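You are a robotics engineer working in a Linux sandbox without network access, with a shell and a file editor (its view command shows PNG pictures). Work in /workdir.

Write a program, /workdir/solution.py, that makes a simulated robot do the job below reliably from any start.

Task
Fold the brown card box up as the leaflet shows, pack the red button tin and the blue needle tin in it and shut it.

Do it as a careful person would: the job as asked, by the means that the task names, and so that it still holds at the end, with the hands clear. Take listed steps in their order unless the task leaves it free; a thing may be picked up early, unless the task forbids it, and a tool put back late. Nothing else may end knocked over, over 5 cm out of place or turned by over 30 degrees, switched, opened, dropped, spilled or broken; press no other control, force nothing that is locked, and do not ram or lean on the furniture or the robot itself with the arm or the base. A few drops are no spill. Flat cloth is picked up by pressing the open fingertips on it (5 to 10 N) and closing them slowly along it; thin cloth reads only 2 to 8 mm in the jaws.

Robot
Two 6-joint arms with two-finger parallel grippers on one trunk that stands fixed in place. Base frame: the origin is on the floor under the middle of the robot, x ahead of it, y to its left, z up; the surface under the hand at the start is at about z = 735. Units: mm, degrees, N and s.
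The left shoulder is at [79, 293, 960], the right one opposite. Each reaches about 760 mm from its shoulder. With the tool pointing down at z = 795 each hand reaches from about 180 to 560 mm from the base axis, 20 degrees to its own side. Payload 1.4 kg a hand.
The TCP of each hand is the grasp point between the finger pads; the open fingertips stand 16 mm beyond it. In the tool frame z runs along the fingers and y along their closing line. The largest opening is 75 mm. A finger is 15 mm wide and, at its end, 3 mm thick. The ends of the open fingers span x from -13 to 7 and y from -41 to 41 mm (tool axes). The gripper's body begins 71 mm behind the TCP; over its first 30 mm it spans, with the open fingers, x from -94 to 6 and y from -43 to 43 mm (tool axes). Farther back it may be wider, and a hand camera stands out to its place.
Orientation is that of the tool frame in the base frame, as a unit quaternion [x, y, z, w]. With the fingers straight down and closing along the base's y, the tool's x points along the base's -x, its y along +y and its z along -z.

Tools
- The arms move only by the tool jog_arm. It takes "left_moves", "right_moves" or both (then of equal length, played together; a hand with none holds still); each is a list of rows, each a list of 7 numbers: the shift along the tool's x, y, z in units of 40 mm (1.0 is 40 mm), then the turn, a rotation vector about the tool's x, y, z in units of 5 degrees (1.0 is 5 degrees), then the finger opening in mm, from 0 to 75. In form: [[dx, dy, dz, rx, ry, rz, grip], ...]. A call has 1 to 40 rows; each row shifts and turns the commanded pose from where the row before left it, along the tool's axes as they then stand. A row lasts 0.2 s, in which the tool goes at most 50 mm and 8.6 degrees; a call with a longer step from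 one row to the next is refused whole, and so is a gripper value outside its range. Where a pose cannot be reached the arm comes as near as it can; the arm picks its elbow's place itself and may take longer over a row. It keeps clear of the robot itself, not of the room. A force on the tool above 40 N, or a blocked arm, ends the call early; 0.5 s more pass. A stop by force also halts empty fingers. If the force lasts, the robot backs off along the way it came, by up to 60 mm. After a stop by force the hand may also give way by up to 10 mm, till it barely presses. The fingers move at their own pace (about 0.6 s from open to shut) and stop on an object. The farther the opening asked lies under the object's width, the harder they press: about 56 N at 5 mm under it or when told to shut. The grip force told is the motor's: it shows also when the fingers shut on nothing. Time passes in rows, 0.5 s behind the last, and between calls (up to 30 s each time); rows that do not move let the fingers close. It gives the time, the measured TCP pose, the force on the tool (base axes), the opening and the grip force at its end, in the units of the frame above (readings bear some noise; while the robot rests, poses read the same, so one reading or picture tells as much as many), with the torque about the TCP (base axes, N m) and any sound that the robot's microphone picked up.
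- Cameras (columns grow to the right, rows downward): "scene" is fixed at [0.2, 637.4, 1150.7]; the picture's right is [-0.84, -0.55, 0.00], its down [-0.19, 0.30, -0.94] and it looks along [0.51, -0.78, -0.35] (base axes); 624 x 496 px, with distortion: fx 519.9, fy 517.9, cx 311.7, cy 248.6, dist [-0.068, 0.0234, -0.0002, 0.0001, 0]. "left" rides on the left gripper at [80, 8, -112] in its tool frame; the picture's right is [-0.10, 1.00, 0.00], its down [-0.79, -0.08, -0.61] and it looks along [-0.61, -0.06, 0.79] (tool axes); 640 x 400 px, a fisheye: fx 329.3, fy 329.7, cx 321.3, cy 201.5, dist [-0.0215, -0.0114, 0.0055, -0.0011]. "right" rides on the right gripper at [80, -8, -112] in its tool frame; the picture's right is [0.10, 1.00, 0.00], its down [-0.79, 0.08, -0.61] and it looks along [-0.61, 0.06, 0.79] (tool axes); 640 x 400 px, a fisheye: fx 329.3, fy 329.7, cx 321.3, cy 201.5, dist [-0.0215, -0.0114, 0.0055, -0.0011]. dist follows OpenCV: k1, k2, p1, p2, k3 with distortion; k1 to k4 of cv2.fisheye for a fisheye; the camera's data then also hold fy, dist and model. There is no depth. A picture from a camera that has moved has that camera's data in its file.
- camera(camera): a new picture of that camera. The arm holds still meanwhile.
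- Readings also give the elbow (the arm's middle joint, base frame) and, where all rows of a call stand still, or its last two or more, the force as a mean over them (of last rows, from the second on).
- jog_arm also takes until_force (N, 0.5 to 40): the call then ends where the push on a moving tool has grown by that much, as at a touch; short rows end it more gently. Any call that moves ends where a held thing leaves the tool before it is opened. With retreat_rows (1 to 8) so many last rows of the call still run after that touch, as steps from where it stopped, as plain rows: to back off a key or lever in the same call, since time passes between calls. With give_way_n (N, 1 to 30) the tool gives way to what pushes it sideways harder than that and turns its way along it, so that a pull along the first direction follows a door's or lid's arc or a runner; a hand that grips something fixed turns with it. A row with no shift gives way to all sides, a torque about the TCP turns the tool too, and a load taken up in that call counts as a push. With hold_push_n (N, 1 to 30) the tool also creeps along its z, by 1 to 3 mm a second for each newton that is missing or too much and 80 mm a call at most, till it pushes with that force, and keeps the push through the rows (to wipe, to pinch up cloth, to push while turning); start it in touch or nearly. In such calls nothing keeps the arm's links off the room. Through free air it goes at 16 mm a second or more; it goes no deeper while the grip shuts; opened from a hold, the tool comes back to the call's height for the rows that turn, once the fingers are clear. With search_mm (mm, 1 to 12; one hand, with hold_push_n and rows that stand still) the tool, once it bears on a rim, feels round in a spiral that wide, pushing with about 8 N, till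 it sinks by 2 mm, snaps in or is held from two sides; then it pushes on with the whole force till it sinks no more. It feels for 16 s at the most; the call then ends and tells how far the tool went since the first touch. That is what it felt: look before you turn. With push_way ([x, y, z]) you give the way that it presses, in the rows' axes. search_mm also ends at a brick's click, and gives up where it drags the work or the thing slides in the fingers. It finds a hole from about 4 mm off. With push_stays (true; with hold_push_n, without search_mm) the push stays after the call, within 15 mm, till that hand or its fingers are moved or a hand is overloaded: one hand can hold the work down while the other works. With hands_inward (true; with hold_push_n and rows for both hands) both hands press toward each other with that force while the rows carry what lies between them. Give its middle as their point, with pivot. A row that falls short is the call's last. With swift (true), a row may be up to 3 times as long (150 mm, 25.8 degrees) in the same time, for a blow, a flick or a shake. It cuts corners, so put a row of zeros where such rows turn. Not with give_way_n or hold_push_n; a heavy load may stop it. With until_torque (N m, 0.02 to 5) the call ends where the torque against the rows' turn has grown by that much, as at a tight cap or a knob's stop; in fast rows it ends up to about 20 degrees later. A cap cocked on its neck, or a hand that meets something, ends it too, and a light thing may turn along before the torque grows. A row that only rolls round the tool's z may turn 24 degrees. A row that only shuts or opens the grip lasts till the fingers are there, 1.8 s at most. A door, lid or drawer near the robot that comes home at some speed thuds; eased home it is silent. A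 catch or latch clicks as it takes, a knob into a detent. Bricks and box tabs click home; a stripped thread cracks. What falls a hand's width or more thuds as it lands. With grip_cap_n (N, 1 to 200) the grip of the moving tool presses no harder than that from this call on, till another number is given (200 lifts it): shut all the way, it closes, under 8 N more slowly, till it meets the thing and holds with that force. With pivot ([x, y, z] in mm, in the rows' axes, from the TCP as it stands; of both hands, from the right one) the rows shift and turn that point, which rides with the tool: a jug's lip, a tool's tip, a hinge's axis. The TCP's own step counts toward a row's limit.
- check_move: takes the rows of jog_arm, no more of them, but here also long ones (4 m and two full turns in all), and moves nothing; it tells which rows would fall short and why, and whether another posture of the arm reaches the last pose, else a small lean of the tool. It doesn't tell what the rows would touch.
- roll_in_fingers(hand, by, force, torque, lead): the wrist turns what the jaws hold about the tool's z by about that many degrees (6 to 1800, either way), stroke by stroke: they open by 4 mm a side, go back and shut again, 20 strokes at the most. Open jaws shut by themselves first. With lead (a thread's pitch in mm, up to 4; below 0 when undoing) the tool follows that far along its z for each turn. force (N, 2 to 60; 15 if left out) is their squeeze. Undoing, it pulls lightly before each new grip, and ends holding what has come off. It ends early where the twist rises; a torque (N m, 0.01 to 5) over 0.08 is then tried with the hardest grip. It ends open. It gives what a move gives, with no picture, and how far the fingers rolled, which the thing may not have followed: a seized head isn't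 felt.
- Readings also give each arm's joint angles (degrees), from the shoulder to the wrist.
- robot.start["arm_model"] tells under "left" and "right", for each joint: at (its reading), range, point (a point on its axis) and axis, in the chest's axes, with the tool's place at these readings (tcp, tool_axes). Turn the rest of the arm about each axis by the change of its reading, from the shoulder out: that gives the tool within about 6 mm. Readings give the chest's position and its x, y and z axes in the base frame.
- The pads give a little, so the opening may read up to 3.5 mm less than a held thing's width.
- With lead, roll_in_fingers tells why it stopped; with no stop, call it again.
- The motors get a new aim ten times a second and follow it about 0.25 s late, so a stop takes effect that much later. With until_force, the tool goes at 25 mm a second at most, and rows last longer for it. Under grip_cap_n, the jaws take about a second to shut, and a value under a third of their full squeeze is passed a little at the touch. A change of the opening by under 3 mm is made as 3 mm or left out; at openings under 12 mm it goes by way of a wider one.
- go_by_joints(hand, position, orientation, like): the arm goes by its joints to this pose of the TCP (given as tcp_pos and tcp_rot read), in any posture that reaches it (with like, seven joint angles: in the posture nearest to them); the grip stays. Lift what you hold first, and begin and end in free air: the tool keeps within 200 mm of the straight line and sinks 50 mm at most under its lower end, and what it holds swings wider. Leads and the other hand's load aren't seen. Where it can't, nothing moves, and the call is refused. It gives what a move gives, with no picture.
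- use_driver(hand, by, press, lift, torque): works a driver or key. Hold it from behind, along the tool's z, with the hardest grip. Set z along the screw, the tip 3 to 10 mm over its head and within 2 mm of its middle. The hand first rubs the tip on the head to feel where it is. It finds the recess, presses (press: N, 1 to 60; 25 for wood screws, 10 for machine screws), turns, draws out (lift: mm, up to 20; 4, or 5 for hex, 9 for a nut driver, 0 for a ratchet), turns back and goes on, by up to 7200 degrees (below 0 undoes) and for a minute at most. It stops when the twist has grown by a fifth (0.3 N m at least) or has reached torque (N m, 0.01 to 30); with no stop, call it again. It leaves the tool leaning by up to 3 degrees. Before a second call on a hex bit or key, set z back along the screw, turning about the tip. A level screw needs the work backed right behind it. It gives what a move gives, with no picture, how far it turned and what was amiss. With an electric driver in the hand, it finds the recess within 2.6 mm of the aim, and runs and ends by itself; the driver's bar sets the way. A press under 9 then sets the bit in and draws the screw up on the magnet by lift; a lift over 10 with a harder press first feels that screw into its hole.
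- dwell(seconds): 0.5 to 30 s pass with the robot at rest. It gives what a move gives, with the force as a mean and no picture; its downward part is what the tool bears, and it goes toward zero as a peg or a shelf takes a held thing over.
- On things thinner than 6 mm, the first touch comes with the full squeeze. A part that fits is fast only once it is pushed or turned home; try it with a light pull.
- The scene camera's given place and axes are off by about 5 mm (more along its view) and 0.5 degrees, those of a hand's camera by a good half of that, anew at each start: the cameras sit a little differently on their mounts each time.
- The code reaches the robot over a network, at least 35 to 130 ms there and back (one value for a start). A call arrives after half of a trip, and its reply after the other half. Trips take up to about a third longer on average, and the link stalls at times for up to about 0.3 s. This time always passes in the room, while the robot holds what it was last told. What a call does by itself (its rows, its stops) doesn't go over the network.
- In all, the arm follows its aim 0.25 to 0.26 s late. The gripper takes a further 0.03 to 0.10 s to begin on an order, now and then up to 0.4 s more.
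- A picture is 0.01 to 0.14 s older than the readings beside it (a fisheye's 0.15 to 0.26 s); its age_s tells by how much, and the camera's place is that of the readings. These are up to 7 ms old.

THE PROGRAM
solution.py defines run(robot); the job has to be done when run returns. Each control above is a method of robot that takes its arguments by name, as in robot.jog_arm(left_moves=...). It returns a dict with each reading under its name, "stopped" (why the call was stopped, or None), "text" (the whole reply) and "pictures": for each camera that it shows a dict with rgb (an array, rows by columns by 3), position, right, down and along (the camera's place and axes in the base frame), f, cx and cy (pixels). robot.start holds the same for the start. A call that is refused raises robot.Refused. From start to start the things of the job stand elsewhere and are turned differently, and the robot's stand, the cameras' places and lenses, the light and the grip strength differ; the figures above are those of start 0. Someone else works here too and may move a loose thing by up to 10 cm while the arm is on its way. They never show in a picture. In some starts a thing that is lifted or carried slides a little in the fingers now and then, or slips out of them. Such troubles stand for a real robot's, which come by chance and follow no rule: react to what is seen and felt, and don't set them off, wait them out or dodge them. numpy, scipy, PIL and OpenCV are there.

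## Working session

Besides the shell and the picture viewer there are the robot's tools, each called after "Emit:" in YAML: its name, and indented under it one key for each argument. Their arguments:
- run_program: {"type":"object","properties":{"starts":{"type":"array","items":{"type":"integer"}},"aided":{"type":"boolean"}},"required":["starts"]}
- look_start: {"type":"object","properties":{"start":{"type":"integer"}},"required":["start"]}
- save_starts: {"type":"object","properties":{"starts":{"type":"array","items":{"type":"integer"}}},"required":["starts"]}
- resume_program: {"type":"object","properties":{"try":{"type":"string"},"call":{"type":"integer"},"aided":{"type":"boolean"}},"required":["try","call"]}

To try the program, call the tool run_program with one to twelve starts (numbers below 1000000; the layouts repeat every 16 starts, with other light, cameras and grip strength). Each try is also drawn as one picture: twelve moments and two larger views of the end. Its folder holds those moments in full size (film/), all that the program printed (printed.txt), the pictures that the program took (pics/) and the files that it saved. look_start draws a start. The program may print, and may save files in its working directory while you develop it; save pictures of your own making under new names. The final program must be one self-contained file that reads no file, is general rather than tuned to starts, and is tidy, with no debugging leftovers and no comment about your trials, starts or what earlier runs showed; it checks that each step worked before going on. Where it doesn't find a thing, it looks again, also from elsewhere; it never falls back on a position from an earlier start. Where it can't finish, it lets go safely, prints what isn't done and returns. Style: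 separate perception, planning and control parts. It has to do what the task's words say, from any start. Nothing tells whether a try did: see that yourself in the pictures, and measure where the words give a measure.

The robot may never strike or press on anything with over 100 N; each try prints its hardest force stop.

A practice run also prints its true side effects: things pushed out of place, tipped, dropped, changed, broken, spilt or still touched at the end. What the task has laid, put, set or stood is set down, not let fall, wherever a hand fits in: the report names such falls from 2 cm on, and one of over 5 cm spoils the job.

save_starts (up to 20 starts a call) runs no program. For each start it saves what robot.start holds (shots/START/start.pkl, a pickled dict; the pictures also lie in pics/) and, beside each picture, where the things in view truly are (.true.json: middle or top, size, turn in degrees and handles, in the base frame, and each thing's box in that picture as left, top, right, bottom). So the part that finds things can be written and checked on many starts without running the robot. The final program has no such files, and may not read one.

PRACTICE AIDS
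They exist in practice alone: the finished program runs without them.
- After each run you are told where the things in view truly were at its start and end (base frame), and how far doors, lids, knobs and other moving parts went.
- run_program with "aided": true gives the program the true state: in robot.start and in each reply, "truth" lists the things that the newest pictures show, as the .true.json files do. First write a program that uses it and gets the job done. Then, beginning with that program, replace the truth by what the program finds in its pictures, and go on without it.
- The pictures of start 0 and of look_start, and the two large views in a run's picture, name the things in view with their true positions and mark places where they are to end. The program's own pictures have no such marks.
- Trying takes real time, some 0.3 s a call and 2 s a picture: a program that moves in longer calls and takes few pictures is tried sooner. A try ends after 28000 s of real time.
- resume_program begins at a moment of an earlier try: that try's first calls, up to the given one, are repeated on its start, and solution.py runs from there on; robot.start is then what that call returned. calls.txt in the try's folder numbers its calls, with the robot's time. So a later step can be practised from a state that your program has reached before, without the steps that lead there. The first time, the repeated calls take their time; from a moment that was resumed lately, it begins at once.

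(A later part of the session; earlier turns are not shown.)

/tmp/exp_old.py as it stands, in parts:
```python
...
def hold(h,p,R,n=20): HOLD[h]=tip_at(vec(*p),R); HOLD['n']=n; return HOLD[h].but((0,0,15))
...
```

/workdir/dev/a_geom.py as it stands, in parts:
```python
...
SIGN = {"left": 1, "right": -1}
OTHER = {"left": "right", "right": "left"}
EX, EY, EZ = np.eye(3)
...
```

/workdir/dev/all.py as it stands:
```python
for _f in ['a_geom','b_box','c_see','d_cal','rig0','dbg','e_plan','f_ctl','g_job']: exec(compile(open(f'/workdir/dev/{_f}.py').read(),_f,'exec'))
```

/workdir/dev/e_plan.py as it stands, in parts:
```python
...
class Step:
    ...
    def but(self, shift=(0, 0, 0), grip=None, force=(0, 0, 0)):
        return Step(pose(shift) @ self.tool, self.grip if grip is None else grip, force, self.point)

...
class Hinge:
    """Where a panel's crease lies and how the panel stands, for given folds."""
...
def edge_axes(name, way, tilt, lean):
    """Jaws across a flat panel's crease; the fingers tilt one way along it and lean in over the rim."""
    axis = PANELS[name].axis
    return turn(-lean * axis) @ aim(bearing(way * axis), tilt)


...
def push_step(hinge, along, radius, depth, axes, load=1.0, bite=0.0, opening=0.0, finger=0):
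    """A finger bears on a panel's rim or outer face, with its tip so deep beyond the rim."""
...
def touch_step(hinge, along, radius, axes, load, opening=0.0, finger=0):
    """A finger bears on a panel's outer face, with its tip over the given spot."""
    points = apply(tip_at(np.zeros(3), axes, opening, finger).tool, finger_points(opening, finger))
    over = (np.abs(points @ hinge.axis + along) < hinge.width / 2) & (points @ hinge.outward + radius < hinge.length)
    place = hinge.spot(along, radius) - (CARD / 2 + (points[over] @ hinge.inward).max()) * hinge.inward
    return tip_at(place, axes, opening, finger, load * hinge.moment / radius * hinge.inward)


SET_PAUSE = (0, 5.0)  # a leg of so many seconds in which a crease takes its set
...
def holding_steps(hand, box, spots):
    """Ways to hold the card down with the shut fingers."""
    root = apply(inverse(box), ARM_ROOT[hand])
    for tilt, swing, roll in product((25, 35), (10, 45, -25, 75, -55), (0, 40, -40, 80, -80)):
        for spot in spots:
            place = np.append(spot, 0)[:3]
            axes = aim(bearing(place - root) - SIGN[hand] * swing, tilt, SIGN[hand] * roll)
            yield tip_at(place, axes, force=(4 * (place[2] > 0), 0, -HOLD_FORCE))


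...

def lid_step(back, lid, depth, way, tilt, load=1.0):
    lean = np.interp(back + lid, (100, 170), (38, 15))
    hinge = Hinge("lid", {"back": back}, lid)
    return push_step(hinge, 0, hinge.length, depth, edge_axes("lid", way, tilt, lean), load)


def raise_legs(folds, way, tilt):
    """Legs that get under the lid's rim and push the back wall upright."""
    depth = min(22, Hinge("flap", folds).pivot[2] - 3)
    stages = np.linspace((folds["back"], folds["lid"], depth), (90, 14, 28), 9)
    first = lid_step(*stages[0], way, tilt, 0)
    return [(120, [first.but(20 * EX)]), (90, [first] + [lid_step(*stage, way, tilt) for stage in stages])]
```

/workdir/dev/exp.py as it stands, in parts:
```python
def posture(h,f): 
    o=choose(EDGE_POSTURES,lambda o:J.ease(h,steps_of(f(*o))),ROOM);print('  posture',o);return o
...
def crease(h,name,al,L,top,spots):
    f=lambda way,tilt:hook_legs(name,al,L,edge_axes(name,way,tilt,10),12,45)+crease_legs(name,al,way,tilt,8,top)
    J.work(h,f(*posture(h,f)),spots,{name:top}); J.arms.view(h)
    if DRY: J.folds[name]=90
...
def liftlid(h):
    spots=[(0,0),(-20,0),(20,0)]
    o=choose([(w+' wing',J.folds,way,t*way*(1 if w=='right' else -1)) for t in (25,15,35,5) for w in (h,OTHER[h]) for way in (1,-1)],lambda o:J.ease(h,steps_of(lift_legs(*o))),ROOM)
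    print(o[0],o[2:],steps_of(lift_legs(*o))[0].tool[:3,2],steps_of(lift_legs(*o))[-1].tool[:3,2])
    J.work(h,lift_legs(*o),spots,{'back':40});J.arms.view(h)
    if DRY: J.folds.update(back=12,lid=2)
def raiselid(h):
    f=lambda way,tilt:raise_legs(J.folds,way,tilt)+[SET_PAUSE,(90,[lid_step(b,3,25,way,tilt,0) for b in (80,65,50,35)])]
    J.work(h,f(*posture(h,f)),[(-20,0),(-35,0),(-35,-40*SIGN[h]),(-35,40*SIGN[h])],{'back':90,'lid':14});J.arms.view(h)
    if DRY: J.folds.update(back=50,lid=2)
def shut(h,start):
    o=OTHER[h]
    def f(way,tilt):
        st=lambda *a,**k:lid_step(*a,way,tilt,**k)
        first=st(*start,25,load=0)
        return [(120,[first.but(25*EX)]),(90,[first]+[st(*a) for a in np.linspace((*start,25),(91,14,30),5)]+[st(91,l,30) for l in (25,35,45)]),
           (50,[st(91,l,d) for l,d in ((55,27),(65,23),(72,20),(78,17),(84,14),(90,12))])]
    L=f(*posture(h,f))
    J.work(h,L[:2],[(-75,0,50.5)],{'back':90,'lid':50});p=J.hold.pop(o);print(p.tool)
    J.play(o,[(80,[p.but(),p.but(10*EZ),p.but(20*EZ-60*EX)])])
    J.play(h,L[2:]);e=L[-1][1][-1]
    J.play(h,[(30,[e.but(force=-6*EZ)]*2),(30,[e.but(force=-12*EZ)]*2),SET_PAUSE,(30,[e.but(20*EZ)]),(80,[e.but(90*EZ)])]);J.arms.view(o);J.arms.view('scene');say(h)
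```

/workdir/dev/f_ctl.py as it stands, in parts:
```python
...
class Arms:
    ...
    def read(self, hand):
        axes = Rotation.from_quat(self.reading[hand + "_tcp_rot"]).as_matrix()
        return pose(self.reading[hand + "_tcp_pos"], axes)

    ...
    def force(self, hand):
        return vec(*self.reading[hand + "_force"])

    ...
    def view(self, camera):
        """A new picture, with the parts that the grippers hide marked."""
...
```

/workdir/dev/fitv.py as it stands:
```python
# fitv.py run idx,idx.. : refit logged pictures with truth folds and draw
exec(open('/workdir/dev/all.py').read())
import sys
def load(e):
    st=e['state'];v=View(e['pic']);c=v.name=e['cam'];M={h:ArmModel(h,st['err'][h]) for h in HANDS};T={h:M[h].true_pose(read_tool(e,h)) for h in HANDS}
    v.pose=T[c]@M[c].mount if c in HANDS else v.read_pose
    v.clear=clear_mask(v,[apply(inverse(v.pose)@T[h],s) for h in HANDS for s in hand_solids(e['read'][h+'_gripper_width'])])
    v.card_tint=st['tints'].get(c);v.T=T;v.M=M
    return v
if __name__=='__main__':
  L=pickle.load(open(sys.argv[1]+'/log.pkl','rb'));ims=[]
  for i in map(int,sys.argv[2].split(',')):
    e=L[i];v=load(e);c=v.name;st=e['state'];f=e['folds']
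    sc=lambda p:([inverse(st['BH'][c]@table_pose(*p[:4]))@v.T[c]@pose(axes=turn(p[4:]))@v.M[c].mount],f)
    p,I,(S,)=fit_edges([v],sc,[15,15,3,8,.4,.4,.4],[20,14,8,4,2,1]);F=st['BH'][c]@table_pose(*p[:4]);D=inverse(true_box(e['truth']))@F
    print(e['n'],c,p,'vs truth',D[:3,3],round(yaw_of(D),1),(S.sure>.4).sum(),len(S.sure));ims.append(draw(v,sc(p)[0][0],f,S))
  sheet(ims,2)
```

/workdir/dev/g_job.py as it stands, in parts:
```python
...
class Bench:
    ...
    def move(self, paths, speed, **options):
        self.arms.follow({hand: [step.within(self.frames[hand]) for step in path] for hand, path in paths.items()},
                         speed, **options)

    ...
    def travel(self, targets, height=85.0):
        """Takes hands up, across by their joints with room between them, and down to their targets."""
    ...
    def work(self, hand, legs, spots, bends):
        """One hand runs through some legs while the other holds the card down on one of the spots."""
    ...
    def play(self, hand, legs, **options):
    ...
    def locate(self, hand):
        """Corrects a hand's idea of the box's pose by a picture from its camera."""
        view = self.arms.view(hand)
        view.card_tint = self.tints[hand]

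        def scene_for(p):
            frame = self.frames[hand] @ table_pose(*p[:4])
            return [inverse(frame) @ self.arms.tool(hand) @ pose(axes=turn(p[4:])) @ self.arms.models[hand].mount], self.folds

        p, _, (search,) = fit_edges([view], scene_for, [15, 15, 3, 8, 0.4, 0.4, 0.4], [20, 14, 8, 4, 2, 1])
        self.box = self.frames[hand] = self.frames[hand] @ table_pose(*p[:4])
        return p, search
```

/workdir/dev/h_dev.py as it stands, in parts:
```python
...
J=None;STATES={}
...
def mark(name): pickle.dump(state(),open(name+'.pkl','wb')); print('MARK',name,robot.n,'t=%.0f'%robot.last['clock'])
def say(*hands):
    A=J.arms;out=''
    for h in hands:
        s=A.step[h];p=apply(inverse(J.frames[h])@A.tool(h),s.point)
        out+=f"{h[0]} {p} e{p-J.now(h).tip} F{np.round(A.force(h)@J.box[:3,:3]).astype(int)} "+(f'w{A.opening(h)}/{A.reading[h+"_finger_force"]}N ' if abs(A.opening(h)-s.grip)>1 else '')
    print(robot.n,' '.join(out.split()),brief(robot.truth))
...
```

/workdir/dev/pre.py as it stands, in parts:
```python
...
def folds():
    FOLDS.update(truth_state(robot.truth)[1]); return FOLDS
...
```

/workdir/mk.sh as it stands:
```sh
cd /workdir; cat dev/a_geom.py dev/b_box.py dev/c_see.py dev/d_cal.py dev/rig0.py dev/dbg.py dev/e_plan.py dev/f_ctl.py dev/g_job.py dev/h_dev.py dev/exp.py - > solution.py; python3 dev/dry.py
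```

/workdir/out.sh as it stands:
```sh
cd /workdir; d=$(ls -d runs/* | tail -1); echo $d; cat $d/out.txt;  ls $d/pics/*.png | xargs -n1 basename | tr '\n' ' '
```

```bash
cd /workdir; python3 - <<'E'
s=open('dev/e_plan.py').read()
a=s.index('def lid_step');b=s.index('def raise_legs')
s=s[:a]+'''def lid_step(back, lid, depth, way, tilt, load=1.0, lean=38.0, opening=0.0):
    hinge = Hinge("lid", {"back": back}, lid)
    axes = edge_axes("lid", way, tilt, lean)
    return push_step(hinge, 0, hinge.length, depth, axes, load, 0, opening, -np.sign(axes[0, 1]))


def flap_step(lid, flap, way, tilt, load=1.0):
    return touch_step(Hinge("flap", {"back": 90, "lid": lid}, flap), 0, 24, edge_axes("front", way, tilt, 42), 0.6 * load)


'''+s[b:]
open('dev/e_plan.py','w').write(s)
s=open('dev/exp.py').read()
s=s[:s.index('def shut(')]+'''def lower(h,start):
    o=OTHER[h]
    def f(way,tilt):
        st=lambda *a,**k:lid_step(*a,way,tilt,**k)
        first=st(*start,25,load=0)
        return [(120,[first.but(25*EX)]),(90,[first]+[st(*a) for a in np.linspace((*start,25),(91,14,30),5)]+[st(91,l,30) for l in (22,30)]),
           (70,[st(90,l,30,lean=38-.6*(l-30)) for l in (40,50,60,70)]),
           (70,[st(90,70,d,lean=14) for d in (55,80)]+[st(90,70,80,lean=14,opening=w) for w in (15,30,45,60,75,75)]+[st(90,70,80,lean=l,opening=75) for l in (21,28,35)])]
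    J.how=posture(h,f);L=f(*J.how)
    J.work(h,L[:2],[(-75,0,50.5)],{'back':90,'lid':30});p=J.hold.pop(o)
    J.play(o,[(80,[p.but(),p.but(10*EZ),p.but(20*EZ-80*EX)])])
    J.play(h,L[2:]);mark('lowered')
def tuck(h,how,top=112):
    o=OTHER[h]
    def f(way,tilt):
        return [(120,[flap_step(70,25,way,tilt,0).but(-10*EX)]),(50,[flap_step(70,a,way,tilt,np.interp(a,(60,100),(0,1))) for a in np.linspace(40,top,8)]),
          (40,[flap_step(l,a,way,tilt) for l,a in np.linspace((70,top),(80,top-8),4)])]
    w=posture(o,f);L=f(*w)
    J.travel({o:L[0][1][0]});J.locate(o)
    rear=lambda l,fx=0:(lambda s:s.but(force=s.force-fx*EX))(lid_step(90,l,80,*how,lean=np.interp(l,(70,90),(35,28)),opening=75))
    for k in (0,2,4,6): J.move({o:L[1][1][k:k+2],h:[rear(70,.8*s.force[0]) for s in L[1][1][k:k+2]]},50);say(o,h)
    for l,s in zip((72,75,78),L[2][1][1:]): J.move({o:[s],h:[rear(l,3)]},40);say(o,h)
    J.move({o:[s.but(-10*EX+6*EZ),s.but(-40*EX+25*EZ)],h:[rear(81)]},60);say(o,h)
    for l in (86,91): J.move({h:[rear(l)]},40);say(h)
    J.play(h,[(30,[rear(91).but(force=-8*EZ)]),SET_PAUSE,(30,[rear(91).but(10*EZ+5*EX)]),(80,[rear(91).but(70*EZ+25*EX)]),(0,20)]);J.arms.view('scene');say(h)
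'''
open('dev/exp.py','w').write(s)
E
sh mk.sh <<'E'
RESUME='034_start1/slid2'
def main():
    crease('right','flap',0,37.5,108,[(160,0),(140,0),(185,0)]);mark('flap')
    if DRY: J.folds['flap']=60
    liftlid('right');mark('lifted')
    raiselid('right');mark('raised')
    J.folds.update(back=46,lid=9)
    lower('right',(46,9));tuck('right',J.how)
E
```

```text
  posture (-1, 15)
  plan right ease 66; hold [140.   0.] z[ 0.4  0.1 -0.9] ease 25 apart 47 card 13
MARK flap 245 t=29
right wing (1, 25) [-0.4  0.  -0.9] [ 0.4  0.  -0.9]
  plan right ease 60; hold [-20.   0.] z[ 0.4 -0.1 -0.9] ease 19 apart 27 card 0
MARK lifted 254 t=47
  posture (-1, 15)
  plan right ease 32; hold [-20.   0.] z[ 0.6 -0.1 -0.8] ease 30 apart 42 card 6
MARK raised 262 t=69
  posture (-1, 35)
  plan right ease 22; hold [-75.   0.] z[ 0.6 -0.  -0.8] ease 88 apart 60 card 4
MARK lowered 270 t=86
  posture (1, 15)
```

Emit:
resume_program:
  try: "034_start1"
  call: 230
  aided: true

```text
start 1: the program ran to its end; ended at 552 s after 68 calls; force stops 0; side effects: kit box lid is still touched; picture: runs/037_start1/film.png
truly, at the start (base frame, mm): brown card box middle [425.0, -14.0, 736.0], turned -98.0 degrees; red button tin middle [391.0, 259.0, 744.0], turned -91.0 degrees; brown card box inside top [427.0, -14.0, 738.0], turned -98.0 degrees; blue needle tin middle [417.0, -256.0, 744.0], turned -70.0 degrees; small orange t-shirt middle [601.0, 568.0, 766.0], its own corners (two of the hem, then the upper outer ends) [[569.0, 557.0, 744.0], [595.0, 550.0, 736.0], [659.0, 482.0, 736.0], [574.0, 668.0, 737.0]], the middle of its top edge [645.0, 585.0, 737.0], 21% lying open; brown card box left front ear middle [337.0, 100.0, 736.0], turned to -0.0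 degrees (shut 90.0, open 0.0); brown card box right front ear middle [310.0, -101.0, 736.0], turned to -0.0 degrees (shut 90.0, open 0.0); small folded t-shirt middle [408.0, 827.0, 766.0], turned -89.0 degrees
truly, at the end (base frame, mm): brown card box middle [341.0, 129.0, 737.0], turned -129.0 degrees; red button tin middle [389.0, 260.0, 744.0], turned -93.0 degrees; brown card box inside top [342.0, 128.0, 738.0], turned -129.0 degrees; blue needle tin middle [417.0, -256.0, 744.0], turned -70.0 degrees; brown card box lid middle [413.0, 71.0, 848.0], turned to 42.2 degrees (shut 90.0, open 0.0); brown card box wall top middle [283.0, 175.0, 786.0], turned to 85.2 degrees (shut 90.0, open 0.0); brown card box right front ear middle [254.0, 138.0, 761.0], turned to 89.6 degrees (shut 90.0, open 0.0); brown card box inner wall middle [286.0, 172.0, 762.0], turned to 94.0 degrees (shut 90.0, open 0.0); brown card box front wall middle [281.0, 177.0, 761.0], turned to 89.4 degrees (shut 90.0, open 0.0); brown card box right lid wing middle [354.0, 26.0, 848.0], turned to 89.5 degrees (shut 90.0, open 0.0); brown card box right side middle [293.0, 69.0, 761.0], turned to 90.0 degrees (shut 90.0, open 0.0); brown card box lid flap middle [390.0, 89.0, 926.0], turned to 60.4 degrees (shut 90.0, open 0.0); brown card box back wall middle [411.0, 73.0, 757.0], turned to 56.5 degrees (shut 90.0, open 0.0); brown card box right back ear middle [367.0, 45.0, 761.0], turned to 90.0 degrees (shut 90.0, open 0.0); brown card box left back ear middle [429.0, 121.0, 761.0], turned to 89.9 degrees (shut 90.0, open 0.0); brown card box left side middle [389.0, 189.0, 761.0], turned to 90.0 degrees (shut 90.0, open 0.0)
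truly, parts that move: brown card box left front ear turns from 90 (shut) to 0 (open) degrees: -0 at the start, -0 to 89.6 on the way, 89.6 at the end; brown card box right front ear turns from 90 (shut) to 0 (open) degrees: -0 at the start, -0 to 89.6 on the way, 89.6 at the end; brown card box right lid wing turns from 90 (shut) to 0 (open) degrees: 95.1 at the start, 89.4 to 95.1 on the way, 89.5 at the end; brown card box left lid wing turns from 90 (shut) to 0 (open) degrees: 94.4 at the start, 93.3 to 94.4 on the way, 93.3 at the end; brown card box lid turns from 90 (shut) to 0 (open) degrees: 0 at the start, -0.2 to 69.3 on the way, 42.2 at the end; brown card box back wall turns from 90 (shut) to 0 (open) degrees: -0 at the start, -0.8 to 90.7 on the way, 56.5 at the end; brown card box left back ear turns from 90 (shut) to 0 (open) degrees: 74.6 at the start, 74.6 to 162.5 on the way, 89.9 at the end; brown card box lid flap turns from 90 (shut) to 0 (open) degrees: 0.1 at the start, 0 to 120.8 on the way, 60.4 at the end
```

```bash
cd /workdir; sh out.sh | tail -n +12
```

```text
243 r [298.4 -2.6 -1.3] e[-2.7 -2.6 0.9] F[ 6 -6 2] 
244 r [251.8 -2.8 30.4] e[-9.7 -2.8 2.7] F[5 3 1] flap=114
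246 r [291.4 -0.8 20.3] e[-2. -0.8 -0.7] F[ 3 6 -2] flap=65
MARK flap 247 t=439
right wing (1, 25) [-0.4  0.  -0.9] [ 0.4  0.  -0.9]
  plan right ease 64; hold [-20.   0.] z[ 0.4 -0.1 -0.9] ease 19 apart 28 card 1
   locate 251 left [-1.8 -0.  -5.8  0.2] n=121/241
   locate 253 right [ 2.5 -0.9  0.   0.5] n=119/178
254 r [194.1 -72.2 17.1] e[-1.1 -0.8 1.1] F[1 2 3] w2.2/56.4N <407 69 736 y-65 t0> rfe=90 rw=90
255 r [152.5 -71.6 90.9] e[ 0.6 -0.2 1. ] F[ 4 -4 -1] w2.2/55.9N back=27 lid=21
257 r [140.1 -70.7 115.7] e[-0.1 0.7 -1.9] F[ 1 0 -2] back=6 lid=4
MARK lifted 258 t=461
  posture (-1, 15)
  plan right ease 32; hold [-20.   0.] z[ 0.5  0.2 -0.8] ease 29 apart 40 card 4
   locate 262 left [-0.2  0.2  2.5  0.2] n=79/168
   locate 264 right [-45.2  18.   -8.6   0.7] n=82/229
265 r [ 52.9 -2.1 161. ] e[ 0.9 -2.1 -0.4] F[3 2 1] <406 77 736 y-63 t0> back=91 lfe=90 lid=28
267 r [225.3 -0.2 91.8] e[ 1.1 -0.2 1.1] F[-1 -3 0] <406 76 736 y-63 t0> lid=13
MARK raised 268 t=486
  posture (-1, 15)
  plan right ease 29; hold [-75.   0.] z[ 0.6 -0.  -0.8] ease 89 apart 60 card 4
   locate 272 left [-7.5  4.   0.2  1.1] n=116/223
   locate 274 right [ 6.8 -6.1 12.3  2.7] n=36/65
275 r [ 28.6 -1.2 144. ] e[ 9. -1.2 -3.2] F[5 4 2] <403 82 738 y-63 t1> flap=58 lid=34
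276 l [-154.4 2.6 70.7] e[0.6 2.6 0.2] F[ 1 2 -2] <392 106 736 y-66 t0> flap=52 lid=26
277 r [-31.6 1.1 94. ] e[-2.7 1.1 3.9] F[ 2 -5 0] <387 117 736 y-66 t0> lid=63
278 r [17.3 -3.7 73.2] e[-0.5 -3.7 1.3] F[ 0 -5 3] <384 117 736 y-65 t0> back=89 lid=60
MARK lowered 278 t=504
  posture (1, 15)
   locate 282 left [-15.9 -18.3  -0.   38.6] n=30/193
283 l [-79.6 0.7 88.7] e[-0. 0.7 1.2] F[-4 2 0] r [16.6 -1.3 76.5] e[-1.2 -1.3 4.6] F[1 0 3] <365 113 736 y-39 t0> back=81 flap=78
284 l [-75.3 1.1 81. ] e[-0.8 1.1 0.5] F[-3 0 1] r [16.3 -1.4 76.3] e[-1.6 -1.4 4.3] F[ 1 -1 3] <365 113 736 y-38 t0> flap=86
285 l [-65.1 0.7 78.3] e[2.9 0.7 2.3] F[-1 0 -1] r [14.4 0. 78.1] e[-3.4 0. 6.1] F[ 0 -5 4] <365 115 736 y-38 t0> flap=99 lid=57
286 l [-53.8 0.1 80.3] e[6.4 0.1 6.5] F[-5 1 0] r [12.4 1.8 80.5] e[-5.4 1.8 8.5] F[5 3 4] <365 118 736 y-37 t0> flap=113 lid=53
287 l [-52. 0. 75.8] e[10.6 0. 9.9] F[-1 -1 2] r [12.9 2.1 79.6] e[-5. 2.1 7. ] F[3 0 2] flap=116 lid=56
288 l [-53.5 -0.6 68.4] e[10.9 -0.6 10.6] F[-1 -1 2] r [11.1 1.3 77.8] e[-5.6 1.3 8.3] F[ 3 -1 4] flap=118 lid=59
289 l [-52.7 -1.2 61.2] e[13.2 -1.2 11.6] F[-2 0 3] r [10.4 1. 75.9] e[-5.3 1. 9.6] F[ 1 -2 5] flap=121
290 l [-102.1 -0.6 76.6] e[ 3.8 -0.6 2. ] F[ 2 0 -3] r [11.2 0.1 67.1] e[-3.4 0.1 6.8] F[-3 -5 4] back=84 flap=67 lid=66 rbe=94
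291 r [10.2 -0. 65.7] e[-3.7 -0. 8. ] F[-1 -5 7] 
292 r [ 8.2 -0.9 64.3] e[-5.2 -0.9 12.1] F[ 3 -4 9] back=86 flap=64
293 r [ 9.8 -0.8 62. ] e[-3.6 -0.8 9.8] F[ 0 -3 13] back=85 flap=59 lbe=92 lid=69 rbe=92
295 r [13.5 1.5 67.4] e[-4.8 1.5 5.2] F[0 2 2] lbe=90 lid=66 rbe=90
296 r [ 37.6 -1.2 121.4] e[-0.8 -1.2 -0.8] F[-1 0 -2] <341 129 737 y-39 t0> back=56 lid=42
298 r [ 37.7 -1.1 121.4] e[-0.7 -1.1 -0.8] F[ 0 1 -3] 
278_left.png 283_left.png 285_right.png 297_right.png 301_left.png 303_right.png 309_right.png 313_left.png 315_right.png 320_right.png 324_left.png 326_right.png 334_left.png 352_scene.png 
```

```bash
cd /workdir; python3 - <<'E'
import pickle
L=pickle.load(open('runs/037_start1/log.pkl','rb'));print([(i,e['n'],e['cam']) for i,e in enumerate(L)])
E
python3 dev/fitv.py runs/037_start1 7,10,6,9
```

```text
[(0, 234, 'left'), (1, 236, 'right'), (2, 247, 'right'), (3, 251, 'left'), (4, 253, 'right'), (5, 258, 'right'), (6, 262, 'left'), (7, 264, 'right'), (8, 268, 'right'), (9, 272, 'left'), (10, 274, 'right'), (11, 282, 'left'), (12, 298, 'scene')]
264 right [-45.2  18.   -8.6   0.7   0.6  -0.3  -0.5] vs truth [-36.9   8.1 -13.8] 0.0 82 229
274 right [ 6.8 -6.1 12.3  2.7  0.1 -0.1 -0.1] vs truth [-25.   -0.5  -1.5] 0.7 36 65
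262 left [-0.2  0.2  2.5  0.2 -0.1  0.3  0.1] vs truth [ 4.9 -8.6 -4.8] -1.6 79 168
272 left [-7.5  4.   0.2  1.1 -0.2  0.1  0.1] vs truth [ 2.6 -7.7 -4.6] -2.5 116 223
```

View /workdir/v/a.png

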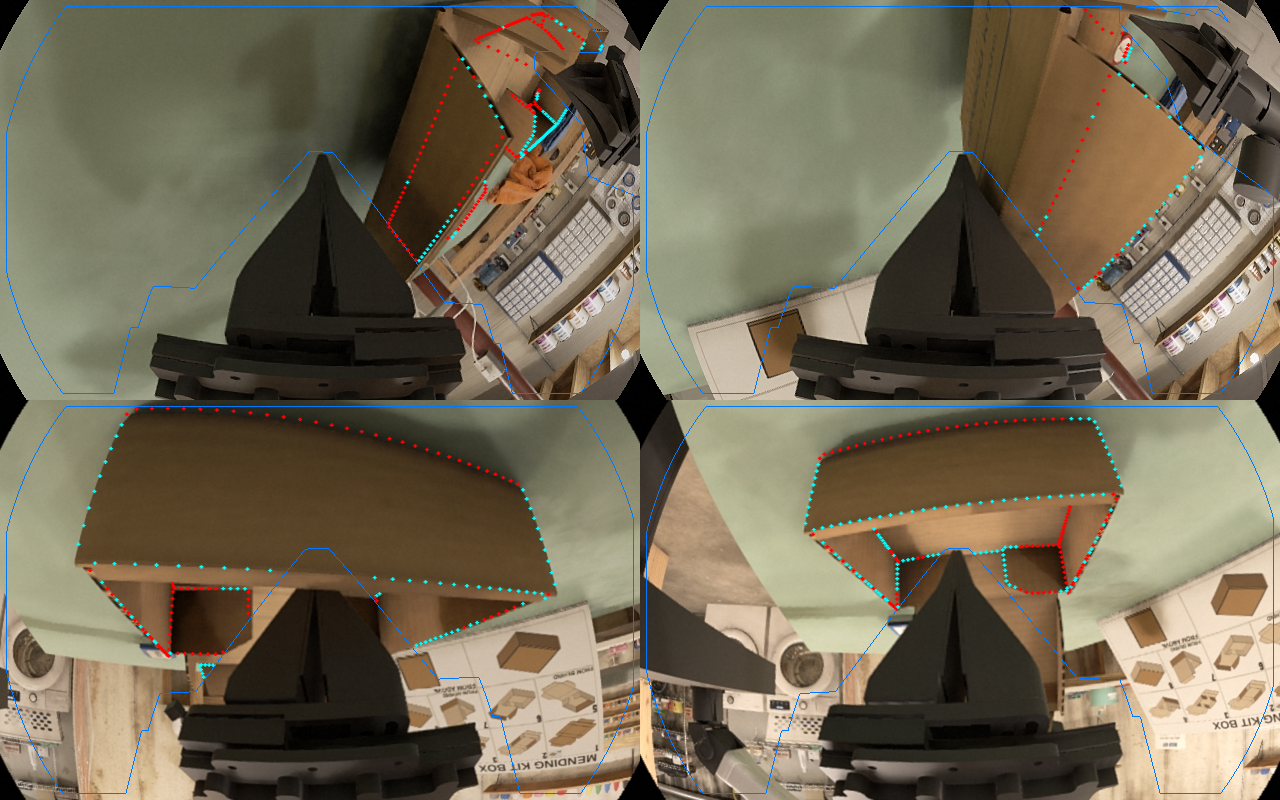

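```bash
cd /workdir; sed -i 's/\[15, 15, 3, 8, 0.4, 0.4, 0.4\], \[20, 14, 8, 4, 2, 1\]/[5, 5, 2, 2, 0.4, 0.4, 0.4], [8, 4, 2, 1]/' dev/g_job.py; sh mk.sh <<'E'
RESUME='037_start1/lifted'
def main():
    raiselid('right');mark('raised')
    J.folds.update(back=46,lid=9)
    lower('right',(46,9));tuck('right',J.how)
E
```

```text
  posture (-1, 15)
  plan right ease 32; hold [-20.   0.] z[ 0.5  0.2 -0.8] ease 29 apart 40 card 4
MARK raised 266 t=22
  posture (-1, 15)
  plan right ease 29; hold [-75.   0.] z[ 0.6 -0.1 -0.8] ease 87 apart 57 card 4
MARK lowered 274 t=39
  posture (1, 15)
```

Emit:
resume_program:
  try: "037_start1"
  call: 258
  aided: true

```text
start 1: the program ran to its end; ended at 549 s after 40 calls; force stops 0; side effects: none; picture: runs/038_start1/film.png
truly, at the start (base frame, mm): brown card box middle [425.0, -14.0, 736.0], turned -98.0 degrees; red button tin middle [391.0, 259.0, 744.0], turned -91.0 degrees; brown card box inside top [427.0, -14.0, 738.0], turned -98.0 degrees; blue needle tin middle [417.0, -256.0, 744.0], turned -70.0 degrees; small orange t-shirt middle [601.0, 568.0, 766.0], its own corners (two of the hem, then the upper outer ends) [[569.0, 557.0, 744.0], [595.0, 550.0, 736.0], [659.0, 482.0, 736.0], [574.0, 668.0, 737.0]], the middle of its top edge [645.0, 585.0, 737.0], 21% lying open; brown card box left front ear middle [337.0, 100.0, 736.0], turned to -0.0 degrees (shut 90.0, open 0.0); brown card box right front ear middle [310.0, -101.0, 736.0], turned to -0.0 degrees (shut 90.0, open 0.0); small folded t-shirt middle [408.0, 827.0, 766.0], turned -89.0 degrees
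truly, at the end (base frame, mm): brown card box middle [360.0, 201.0, 736.0], turned -163.0 degrees; red button tin middle [378.0, 317.0, 744.0], turned -67.0 degrees; brown card box inside top [361.0, 199.0, 738.0], turned -163.0 degrees; blue needle tin middle [417.0, -256.0, 744.0], turned -70.0 degrees; brown card box right back ear middle [335.0, 119.0, 761.0], turned to 96.3 degrees (shut 90.0, open 0.0); brown card box lid middle [402.0, 68.0, 837.0], turned to 22.8 degrees (shut 90.0, open 0.0); brown card box right side middle [287.0, 178.0, 761.0], turned to 89.9 degrees (shut 90.0, open 0.0); brown card box lid flap middle [406.0, 55.0, 918.0], turned to 64.7 degrees (shut 90.0, open 0.0); brown card box back wall middle [389.0, 111.0, 754.0], turned to 44.6 degrees (shut 90.0, open 0.0); brown card box left back ear middle [429.0, 148.0, 761.0], turned to 94.9 degrees (shut 90.0, open 0.0); brown card box wall top middle [338.0, 271.0, 786.0], turned to 85.3 degrees (shut 90.0, open 0.0); brown card box left side middle [433.0, 224.0, 761.0], turned to 90.0 degrees (shut 90.0, open 0.0); brown card box inner wall middle [340.0, 267.0, 762.0], turned to 93.9 degrees (shut 90.0, open 0.0); brown card box right lid wing middle [329.0, 62.0, 847.0], turned to 89.5 degrees (shut 90.0, open 0.0); brown card box left lid wing middle [465.0, 105.0, 847.0], turned to 94.3 degrees (shut 90.0, open 0.0); brown card box front wall middle [337.0, 274.0, 761.0], turned to 89.4 degrees (shut 90.0, open 0.0)
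truly, parts that move: brown card box left front ear turns from 90 (shut) to 0 (open) degrees: -0 at the start, -0 to 89.6 on the way, 89.6 at the end; brown card box right front ear turns from 90 (shut) to 0 (open) degrees: -0 at the start, -0 to 89.6 on the way, 89.6 at the end; brown card box left side turns from 90 (shut) to 0 (open) degrees: 90 at the start, 90 to 90 on the way, 90 at the end; brown card box left back ear turns from 90 (shut) to 0 (open) degrees: 95.3 at the start, 94.9 to 95.3 on the way, 94.9 at the end; brown card box wall top turns from 90 (shut) to 0 (open) degrees: 85.3 at the start, 85.3 to 85.3 on the way, 85.3 at the end; brown card box inner wall turns from 90 (shut) to 0 (open) degrees: 93.8 at the start, 93.8 to 93.9 on the way, 93.9 at the end; brown card box front wall turns from 90 (shut) to 0 (open) degrees: 89.4 at the start, 89.4 to 90.5 on the way, 89.4 at the end; brown card box back wall turns from 90 (shut) to 0 (open) degrees: 0.2 at the start, -0 to 90.7 on the way, 44.6 at the end
```

```bash
cd /workdir; sh out.sh
```

```text
runs/038_start1
  posture (-1, 15)
  plan right ease 32; hold [-20.   0.] z[ 0.5  0.2 -0.8] ease 29 apart 40 card 4
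   locate 262 left [-1.   0.2  1.8  0.2] n=80/170
   locate 264 right [-4.   1.3 -1.1 -0.5] n=118/164
265 r [ 50.3 -1.5 161. ] e[-1.7 -1.5 -0.5] F[1 2 1] <407 69 736 y-65 t0> back=86 flap=65 front=89 inner=94 lfe=90 ls=90 lw=94 lid=20 rbe=97 rs=90 rw=90 top=85
267 r [224.7 0.8 90.9] e[0.5 0.8 0.2] F[-3 -8 0] lbe=95 lid=8
MARK raised 268 t=485
  posture (-1, 15)
  plan right ease 29; hold [-75.   0.] z[ 0.6 -0.1 -0.8] ease 88 apart 58 card 4
   locate 272 left [-0.9  2.   0.4 -0.9] n=113/210
   locate 274 right [ 5.8 -1.5  6.5  0.1] n=37/55
275 r [ 18.6 -1.6 149.7] e[-1. -1.6 2.5] F[ 1 -4 1] <407 69 737 y-65 t0> back=91 lid=26
276 l [-155. 2.7 70.3] e[ 0. 2.7 -0.2] F[2 1 0] <366 193 737 y-75 t0> back=56 lid=11
277 r [-35.7 2.2 98.2] e[-6.9 2.2 8.1] F[ 3 -6 6] <365 197 736 y-75 t0> back=58 lid=34
278 r [19.5 -1.6 69.9] e[ 1.7 -1.6 -2. ] F[0 0 1] <360 201 736 y-73 t0> back=45 lid=23
MARK lowered 278 t=503
  posture (1, 15)
   locate 282 left [  2.2 -10.7  -1.6   0.2] n=18/147
283 l [-78.9 -0.2 88.5] e[ 0.7 -0.2 1. ] F[-1 1 3] r [19.8 -1.5 69.8] e[ 2. -1.5 -2.2] F[0 1 2] 
284 l [-74. -1. 80.6] e[ 0.5 -1. 0.2] F[0 0 2] r [18.6 -2.6 69.8] e[ 0.7 -2.6 -2.1] F[0 1 0] 
285 l [-64.9 -0.8 79.1] e[ 3. -0.8 3.1] F[-1 -2 2] r [15.7 -2.7 72.3] e[-2.1 -2.7 0.3] F[ 1 -3 0] 
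286 l [-53.2 1.8 81.9] e[7.1 1.8 8.1] F[0 0 2] r [14.3 -3.3 73.1] e[-3.6 -3.3 1.1] F[0 3 0] 
287 l [-55.1 2.9 74.5] e[7.5 2.9 8.6] F[ 1 -1 3] r [13. -2.3 74.5] e[-4.8 -2.3 1.9] F[ 1 -3 1] 
288 l [-56.3 2.5 65.9] e[8.2 2.5 8.1] F[ 0 -1 2] r [12.4 -2.6 72.5] e[-4.3 -2.6 3.1] F[ 0 -3 0] 
289 l [-57.5 2.2 58.2] e[8.4 2.2 8.5] F[ 0 -1 2] r [11.8 -3.4 67.7] e[-3.9 -3.4 1.4] F[ 0 5 -1] 
290 l [-104.8 1.8 74.6] e[ 1.1 1.8 -0. ] F[1 0 0] r [16. -1.9 58.7] e[ 1.5 -1.9 -1.6] F[ 0 -4 1] rfe=90
291 r [16.9 -1.1 55.2] e[ 3. -1.1 -2.5] F[ 1 -3 0] 
292 r [16.7 -1.1 50.4] e[ 3.3 -1.1 -1.7] F[1 0 1] 
293 r [23.8 -3.5 41.3] e[ 10.4 -3.5 -10.9] F[0 0 0] 
295 r [18.4 -0.9 60.9] e[ 0. -0.9 -1.3] F[ 0 0 -2] 
296 r [ 38.1 -0.3 122. ] e[-0.2 -0.3 -0.1] F[ 0 -3 -1] 
298 r [ 38.1 -0.2 122.3] e[-0.3 -0.2 0.1] F[ 0 -3 -1] 
310_right.png 314_left.png 316_right.png 321_right.png 325_left.png 327_right.png 336_left.png 353_scene.png 
```

```bash
cd /workdir
python3 - <<'E'
s=open('dev/e_plan.py').read()
s=s.replace("swing, tilt, SIGN[hand] * roll)\n            yield","swing, tilt + 22 * (place[2] > 0), SIGN[hand] * roll)\n            yield")
open('dev/e_plan.py','w').write(s)
s=open('dev/exp.py').read()
s=s.replace("for l in (22,30)])","for l in (22,30,40,48,54)])").replace("lean=38-.6*(l-30)) for l in (40,50,60,70)","lean=38-(l-54)) for l in (62,70)").replace("{'back':90,'lid':30});p=J.hold.pop(o)","{'back':90,'lid':54});p=J.hold.pop(o)")
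s=s.replace("[p.but(),p.but(10*EZ),p.but(20*EZ-80*EX)]","[p.but(),p.but(6*EZ-5*EX),p.but(20*EZ-80*EX)]")
open('dev/exp.py','w').write(s)
E
sh mk.sh <<'E'
RESUME='038_start1/raised'
def main():
    J.folds.update(back=46,lid=9)
    lower('right',(46,9));tuck('right',J.how)
E
```

```text
  posture (-1, 15)
  plan right ease 29; hold [-75.   0.] z[ 0.7 -0.1 -0.7] ease 64 apart 56 card 4
MARK lowered 276 t=17
  posture (1, 15)
```

Emit:
resume_program:
  try: "038_start1"
  call: 268
  aided: true

```text
start 1: the program ran to its end; ended at 549 s after 30 calls; force stops 0; side effects: kit box lid is still touched; picture: runs/039_start1/film.png
truly, at the start (base frame, mm): brown card box middle [425.0, -14.0, 736.0], turned -98.0 degrees; red button tin middle [391.0, 259.0, 744.0], turned -91.0 degrees; brown card box inside top [427.0, -14.0, 738.0], turned -98.0 degrees; blue needle tin middle [417.0, -256.0, 744.0], turned -70.0 degrees; small orange t-shirt middle [601.0, 568.0, 766.0], its own corners (two of the hem, then the upper outer ends) [[569.0, 557.0, 744.0], [595.0, 550.0, 736.0], [659.0, 482.0, 736.0], [574.0, 668.0, 737.0]], the middle of its top edge [645.0, 585.0, 737.0], 21% lying open; brown card box left front ear middle [337.0, 100.0, 736.0], turned to -0.0 degrees (shut 90.0, open 0.0); brown card box right front ear middle [310.0, -101.0, 736.0], turned to -0.0 degrees (shut 90.0, open 0.0); small folded t-shirt middle [408.0, 827.0, 766.0], turned -89.0 degrees
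truly, at the end (base frame, mm): brown card box middle [399.0, 95.0, 737.0], turned -160.0 degrees; red button tin middle [391.0, 259.0, 744.0], turned -91.0 degrees; brown card box inside top [399.0, 93.0, 738.0], turned -160.0 degrees; blue needle tin middle [417.0, -256.0, 744.0], turned -70.0 degrees; brown card box lid middle [424.0, 25.0, 844.0], turned to 55.8 degrees (shut 90.0, open 0.0); brown card box wall top middle [374.0, 164.0, 786.0], turned to 85.3 degrees (shut 90.0, open 0.0); brown card box front wall middle [373.0, 167.0, 761.0], turned to 89.4 degrees (shut 90.0, open 0.0); brown card box inner wall middle [375.0, 160.0, 762.0], turned to 93.8 degrees (shut 90.0, open 0.0); brown card box left lid wing middle [484.0, 67.0, 839.0], turned to 94.3 degrees (shut 90.0, open 0.0); brown card box right lid wing middle [350.0, 18.0, 839.0], turned to 89.5 degrees (shut 90.0, open 0.0); brown card box back wall middle [430.0, 10.0, 757.0], turned to 57.9 degrees (shut 90.0, open 0.0); brown card box lid flap middle [408.0, 69.0, 917.0], turned to 43.0 degrees (shut 90.0, open 0.0); brown card box left back ear middle [470.0, 43.0, 761.0], turned to 90.8 degrees (shut 90.0, open 0.0); brown card box right back ear middle [378.0, 9.0, 761.0], turned to 90.7 degrees (shut 90.0, open 0.0); brown card box left side middle [471.0, 121.0, 761.0], turned to 90.0 degrees (shut 90.0, open 0.0); brown card box right side middle [327.0, 68.0, 761.0], turned to 89.9 degrees (shut 90.0, open 0.0)
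truly, parts that move: brown card box left front ear turns from 90 (shut) to 0 (open) degrees: -0 at the start, -0 to -0 on the way, -0 at the end; brown card box right front ear turns from 90 (shut) to 0 (open) degrees: -0 at the start, -0 to 89.6 on the way, 89.6 at the end; brown card box inner wall turns from 90 (shut) to 0 (open) degrees: 93.8 at the start, 93.8 to 93.8 on the way, 93.8 at the end; brown card box front wall turns from 90 (shut) to 0 (open) degrees: 89.4 at the start, 89.4 to 89.4 on the way, 89.4 at the end; brown card box wall top turns from 90 (shut) to 0 (open) degrees: 85.3 at the start, 85.3 to 85.3 on the way, 85.3 at the end; brown card box left side turns from 90 (shut) to 0 (open) degrees: 90 at the start, 90 to 90 on the way, 90 at the end; brown card box right side turns from 90 (shut) to 0 (open) degrees: 89.9 at the start, 89.9 to 89.9 on the way, 89.9 at the end; brown card box left back ear turns from 90 (shut) to 0 (open) degrees: 95.2 at the start, 90.8 to 95.2 on the way, 90.8 at the end
```

```bash
cd /workdir; sh out.sh
```

```text
runs/039_start1
  posture (-1, 15)
  plan right ease 29; hold [-75.   0.] z[ 0.7 -0.1 -0.7] ease 64 apart 56 card 4
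   locate 272 left [-0.6  2.3  0.3 -0.8] n=140/210
   locate 274 right [ 5.7 -4.1  6.5  0.8] n=43/60
275 r [-14.5 -1.2 122.7] e[ 1.6 -1.2 7.7] F[6 0 8] <404 78 736 y-67 t0> back=90 flap=59 front=89 inner=94 lbe=95 ls=90 lw=94 lid=44 rbe=97 rs=90 rw=90 top=85
276 l [-155.5 2.6 70.2] e[-0.5 2.6 -0.3] F[ 1 1 -2] <407 76 736 y-69 t0> flap=42 lid=48
277 r [-31.6 0.8 92.2] e[-2.5 0.8 3.1] F[ 2 -5 0] lid=64
278 r [17.4 -3.2 73.1] e[-0.4 -3.2 1.2] F[-1 0 4] <403 80 736 y-70 t0> lid=60
MARK lowered 278 t=503
  posture (1, 15)
   locate 282 left [-10.7   1.9  -1.8  -3.6] n=82/134
283 l [-80.1 -0.4 87.7] e[-0.5 -0.4 0.2] F[-1 -1 2] r [17.5 -2.8 73.1] e[-0.4 -2.8 1.1] F[0 0 4] <403 81 736 y-70 t0>
284 l [-74.4 -0.8 81.5] e[ 0. -0.8 1. ] F[-1 0 1] r [16.2 -3. 72.7] e[-1.6 -3. 0.8] F[ 0 -4 2] 
285 l [-65.6 -0.9 78.5] e[ 2.4 -0.9 2.5] F[-1 -2 1] r [14. -3.3 73.3] e[-3.8 -3.3 1.4] F[ 2 -4 2] lid=58
286 l [-57.6 -0.8 77.7] e[ 2.7 -0.8 3.9] F[-4 -3 0] r [13.3 -3.2 75.7] e[-4.5 -3.2 3.8] F[ 4 -6 3] <403 82 736 y-70 t0> flap=60 lid=53
287 l [-57.2 0.9 71.4] e[5.3 0.9 5.5] F[0 0 2] r [13.1 -3.1 76. ] e[-4.8 -3.1 3.4] F[ 2 -2 2] <403 83 736 y-70 t0> flap=65
288 l [-59.4 0.2 63.1] e[5. 0.2 5.2] F[0 0 2] r [11.7 -2.8 74. ] e[-5. -2.8 4.5] F[1 2 3] lid=56
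289 l [-60.1 0. 54.6] e[5.8 0. 4.9] F[-1 0 3] r [10.7 -2.9 72.1] e[-5.1 -2.9 5.8] F[1 2 3] flap=69 lid=59
290 l [-105.1 1.7 74.5] e[ 0.8 1.7 -0.2] F[ 0 2 -1] r [11.7 -1.8 63.8] e[-2.8 -1.8 3.5] F[ 1 -3 4] flap=48 lid=67
291 r [11.9 -1.5 60.4] e[-2. -1.5 2.8] F[-1 0 2] lid=72
292 r [11.2 -1.5 55. ] e[-2.2 -1.5 2.8] F[-1 0 3] lid=79
293 r [15.3 -1.3 49.7] e[ 1.9 -1.3 -2.5] F[ 0 -4 5] <403 82 736 y-70 t0> back=87 flap=43 lbe=92 lid=87 rbe=92
295 r [17.1 -0.4 62. ] e[-1.3 -0.4 -0.2] F[-1 5 -2] <403 82 736 y-69 t0> lid=76
296 r [ 38.7 -0.5 120.3] e[ 0.3 -0.5 -1.9] F[ 0 -2 -2] <399 95 737 y-70 t0> back=58 lid=56
298 r [ 38.7 -0.4 120.3] e[ 0.3 -0.4 -1.9] F[ 0 -1 -1] 
322_right.png 327_left.png 329_right.png 337_left.png 355_scene.png 
```

```bash
cd /workdir; ls runs/039_start1/film; grep -n "" runs/039_start1/calls.txt | sed -n 272,282p | cut -c1-120; cat dev/mont.py
```

```text
00_461s.png
01_461s.png
02_488s.png
03_488s.png
04_514s.png
05_514s.png
06_549s.png
07_549s.png
08_549s.png
09_549s.png
10_549s.png
11_549s.png
272:272 490.6 s camera
273:273 492.4 s jog_arm
274:274 492.5 s camera
275:275 496.9 s jog_arm
276:276 499.1 s jog_arm
277:277 500.2 s jog_arm
278:278 503.4 s jog_arm
279:279 504.4 s jog_arm
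280:280 508.2 s jog_arm
281:281 508.9 s jog_arm
282:282 509.0 s camera
import sys
from PIL import Image
# mont.py out cols scale files...
out,cols,sc=sys.argv[1],int(sys.argv[2]),float(sys.argv[3]); fs=sys.argv[4:]
ims=[]
for f in fs:
    f,*c=f.split(':'); im=Image.open(f).convert('RGB')
    if c: im=im.crop(tuple(map(int,c[0].split(','))))
    ims.append(im.resize((int(im.width*sc),int(im.height*sc)),Image.LANCZOS))
w=max(i.width for i in ims);h=max(i.height for i in ims)
W=Image.new('RGB',(w*cols,h*((len(ims)+cols-1)//cols)))
for k,i in enumerate(ims): W.paste(i,(w*(k%cols),h*(k//cols)))
W.save(out)
```

```bash
cd /workdir; sh mk.sh <<'E'
RESUME='039_start1/274'
def main():
    h='right';st=lambda *a,**k:lid_step(*a,-1,15,**k)
    J.play(h,[(90,[st(46,9,25,load=0)]+[st(*a) for a in np.linspace((46,9,25),(91,14,30),5)]+[st(91,22,30)])]);say('left')
    for l in (32,40,46,52):
        J.play(h,[(60,[st(91,l,30)])]);say('left');J.arms.view('left')
    J.arms.view('right')
E
```

```text
Traceback (most recent call last):
  File "solution.py", line 1227, in run
  File "solution.py", line 1216, in restore
KeyError: 274
```

Emit:
resume_program:
  try: "039_start1"
  call: 274
  aided: true

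```text
start 1: the program crashed; ended at 493 s after 0 calls; force stops 0; side effects: none; picture: runs/040_start1/film.png
truly, at the start (base frame, mm): brown card box middle [425.0, -14.0, 736.0], turned -98.0 degrees; red button tin middle [391.0, 259.0, 744.0], turned -91.0 degrees; brown card box inside top [427.0, -14.0, 738.0], turned -98.0 degrees; blue needle tin middle [417.0, -256.0, 744.0], turned -70.0 degrees; small orange t-shirt middle [601.0, 568.0, 766.0], its own corners (two of the hem, then the upper outer ends) [[569.0, 557.0, 744.0], [595.0, 550.0, 736.0], [659.0, 482.0, 736.0], [574.0, 668.0, 737.0]], the middle of its top edge [645.0, 585.0, 737.0], 21% lying open; brown card box left front ear middle [337.0, 100.0, 736.0], turned to -0.0 degrees (shut 90.0, open 0.0); brown card box right front ear middle [310.0, -101.0, 736.0], turned to -0.0 degrees (shut 90.0, open 0.0); small folded t-shirt middle [408.0, 827.0, 766.0], turned -89.0 degrees
truly, at the end (base frame, mm): brown card box middle [408.0, 68.0, 736.0], turned -155.0 degrees; red button tin middle [391.0, 259.0, 744.0], turned -91.0 degrees; brown card box inside top [408.0, 67.0, 738.0], turned -155.0 degrees; blue needle tin middle [417.0, -256.0, 744.0], turned -70.0 degrees; brown card box lid flap middle [491.0, -113.0, 895.0], turned to 64.7 degrees (shut 90.0, open 0.0); brown card box wall top middle [377.0, 135.0, 786.0], turned to 85.3 degrees (shut 90.0, open 0.0); brown card box front wall middle [376.0, 138.0, 761.0], turned to 89.4 degrees (shut 90.0, open 0.0); brown card box inner wall middle [379.0, 132.0, 762.0], turned to 93.8 degrees (shut 90.0, open 0.0); brown card box lid middle [474.0, -78.0, 823.0], turned to 8.3 degrees (shut 90.0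, open 0.0); brown card box right lid wing middle [404.0, -97.0, 837.0], turned to 89.5 degrees (shut 90.0, open 0.0); brown card box right side middle [338.0, 37.0, 761.0], turned to 89.9 degrees (shut 90.0, open 0.0); brown card box left side middle [477.0, 100.0, 761.0], turned to 90.0 degrees (shut 90.0, open 0.0); brown card box back wall middle [447.0, -18.0, 753.0], turned to 40.7 degrees (shut 90.0, open 0.0); brown card box right back ear middle [392.0, -16.0, 761.0], turned to 96.8 degrees (shut 90.0, open 0.0); card box leaflet middle [884.0, -18.0, 868.0], turned -89.0 degrees
truly, parts that move: brown card box left front ear turns from 90 (shut) to 0 (open) degrees: -0 at the start, -0 to -0 on the way, -0 at the end; brown card box right front ear turns from 90 (shut) to 0 (open) degrees: -0 at the start, -0 to -0 on the way, -0 at the end; brown card box inner wall turns from 90 (shut) to 0 (open) degrees: 93.8 at the start, 93.8 to 93.8 on the way, 93.8 at the end; brown card box front wall turns from 90 (shut) to 0 (open) degrees: 89.4 at the start, 89.4 to 89.4 on the way, 89.4 at the end; brown card box wall top turns from 90 (shut) to 0 (open) degrees: 85.3 at the start, 85.3 to 85.3 on the way, 85.3 at the end; brown card box lid flap turns from 90 (shut) to 0 (open) degrees: 64.7 at the start, 64.7 to 64.7 on the way, 64.7 at the end; brown card box lid turns from 90 (shut) to 0 (open) degrees: 8.3 at the start, 8.3 to 8.3 on the way, 8.3 at the end; brown card box right side turns from 90 (shut) to 0 (open) degrees: 89.9 at the start, 89.9 to 89.9 on the way, 89.9 at the end
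Traceback (most recent call last):
  File "solution.py", line 1227, in run
    if RESUME: J=restore(A,RESUME)
                 ~~~~~~~^^^^^^^^^^
  File "solution.py", line 1216, in restore
    d,n=name.split('/');st=pickle.load(open('/workdir/runs/'+d+'/states.pkl','rb'))[int(n)] if n.isdigit() else pickle.load(open('/workdir/runs/'+name+'.pkl','rb'))
                           ~~~~~~~~~~~~~~~~~~~~~~~~~~~~~~~~~~~~~~~~~~~~~~~~~~~~~~~~^^^^^^^^
KeyError: 274

During handling of the above exception, another exception occurred:

Traceback (most recent call last):
  File "solution.py", line 1230, in run
    except Exception: print(traceback.format_exc(-2)); say(*HANDS)
                                                       ~~~^^^^^^^^
  File "solution.py", line 1194, in say
    A=J.arms;out=''
      ^^^^^^
AttributeError: 'NoneType' object has no attribute 'arms'
```

```bash
cd /workdir; sh out.sh; d=runs/040_start1; python3 dev/mont.py v/a.png 2 0.8 $(ls $d/pics/*.png | tail -3) $d/film/11*
```

```text
runs/040_start1
Traceback (most recent call last):
  File "solution.py", line 1227, in run
    if RESUME: J=restore(A,RESUME)
                 ~~~~~~~^^^^^^^^^^
  File "solution.py", line 1216, in restore
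    d,n=name.split('/');st=pickle.load(open('/workdir/runs/'+d+'/states.pkl','rb'))[int(n)] if n.isdigit() else pickle.load(open('/workdir/runs/'+name+'.pkl','rb'))
                           ~~~~~~~~~~~~~~~~~~~~~~~~~~~~~~~~~~~~~~~~~~~~~~~~~~~~~~~~^^^^^^^^
KeyError: 274

330_right.png 
```

View /workdir/v/a.png

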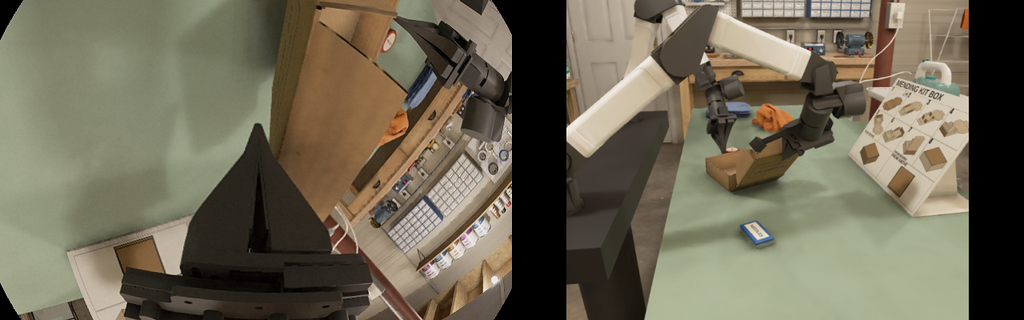

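```bash
cd /workdir; sed -i "s#039_start1/274#039_start1/273#" solution.py
```

```text
(no output)
```

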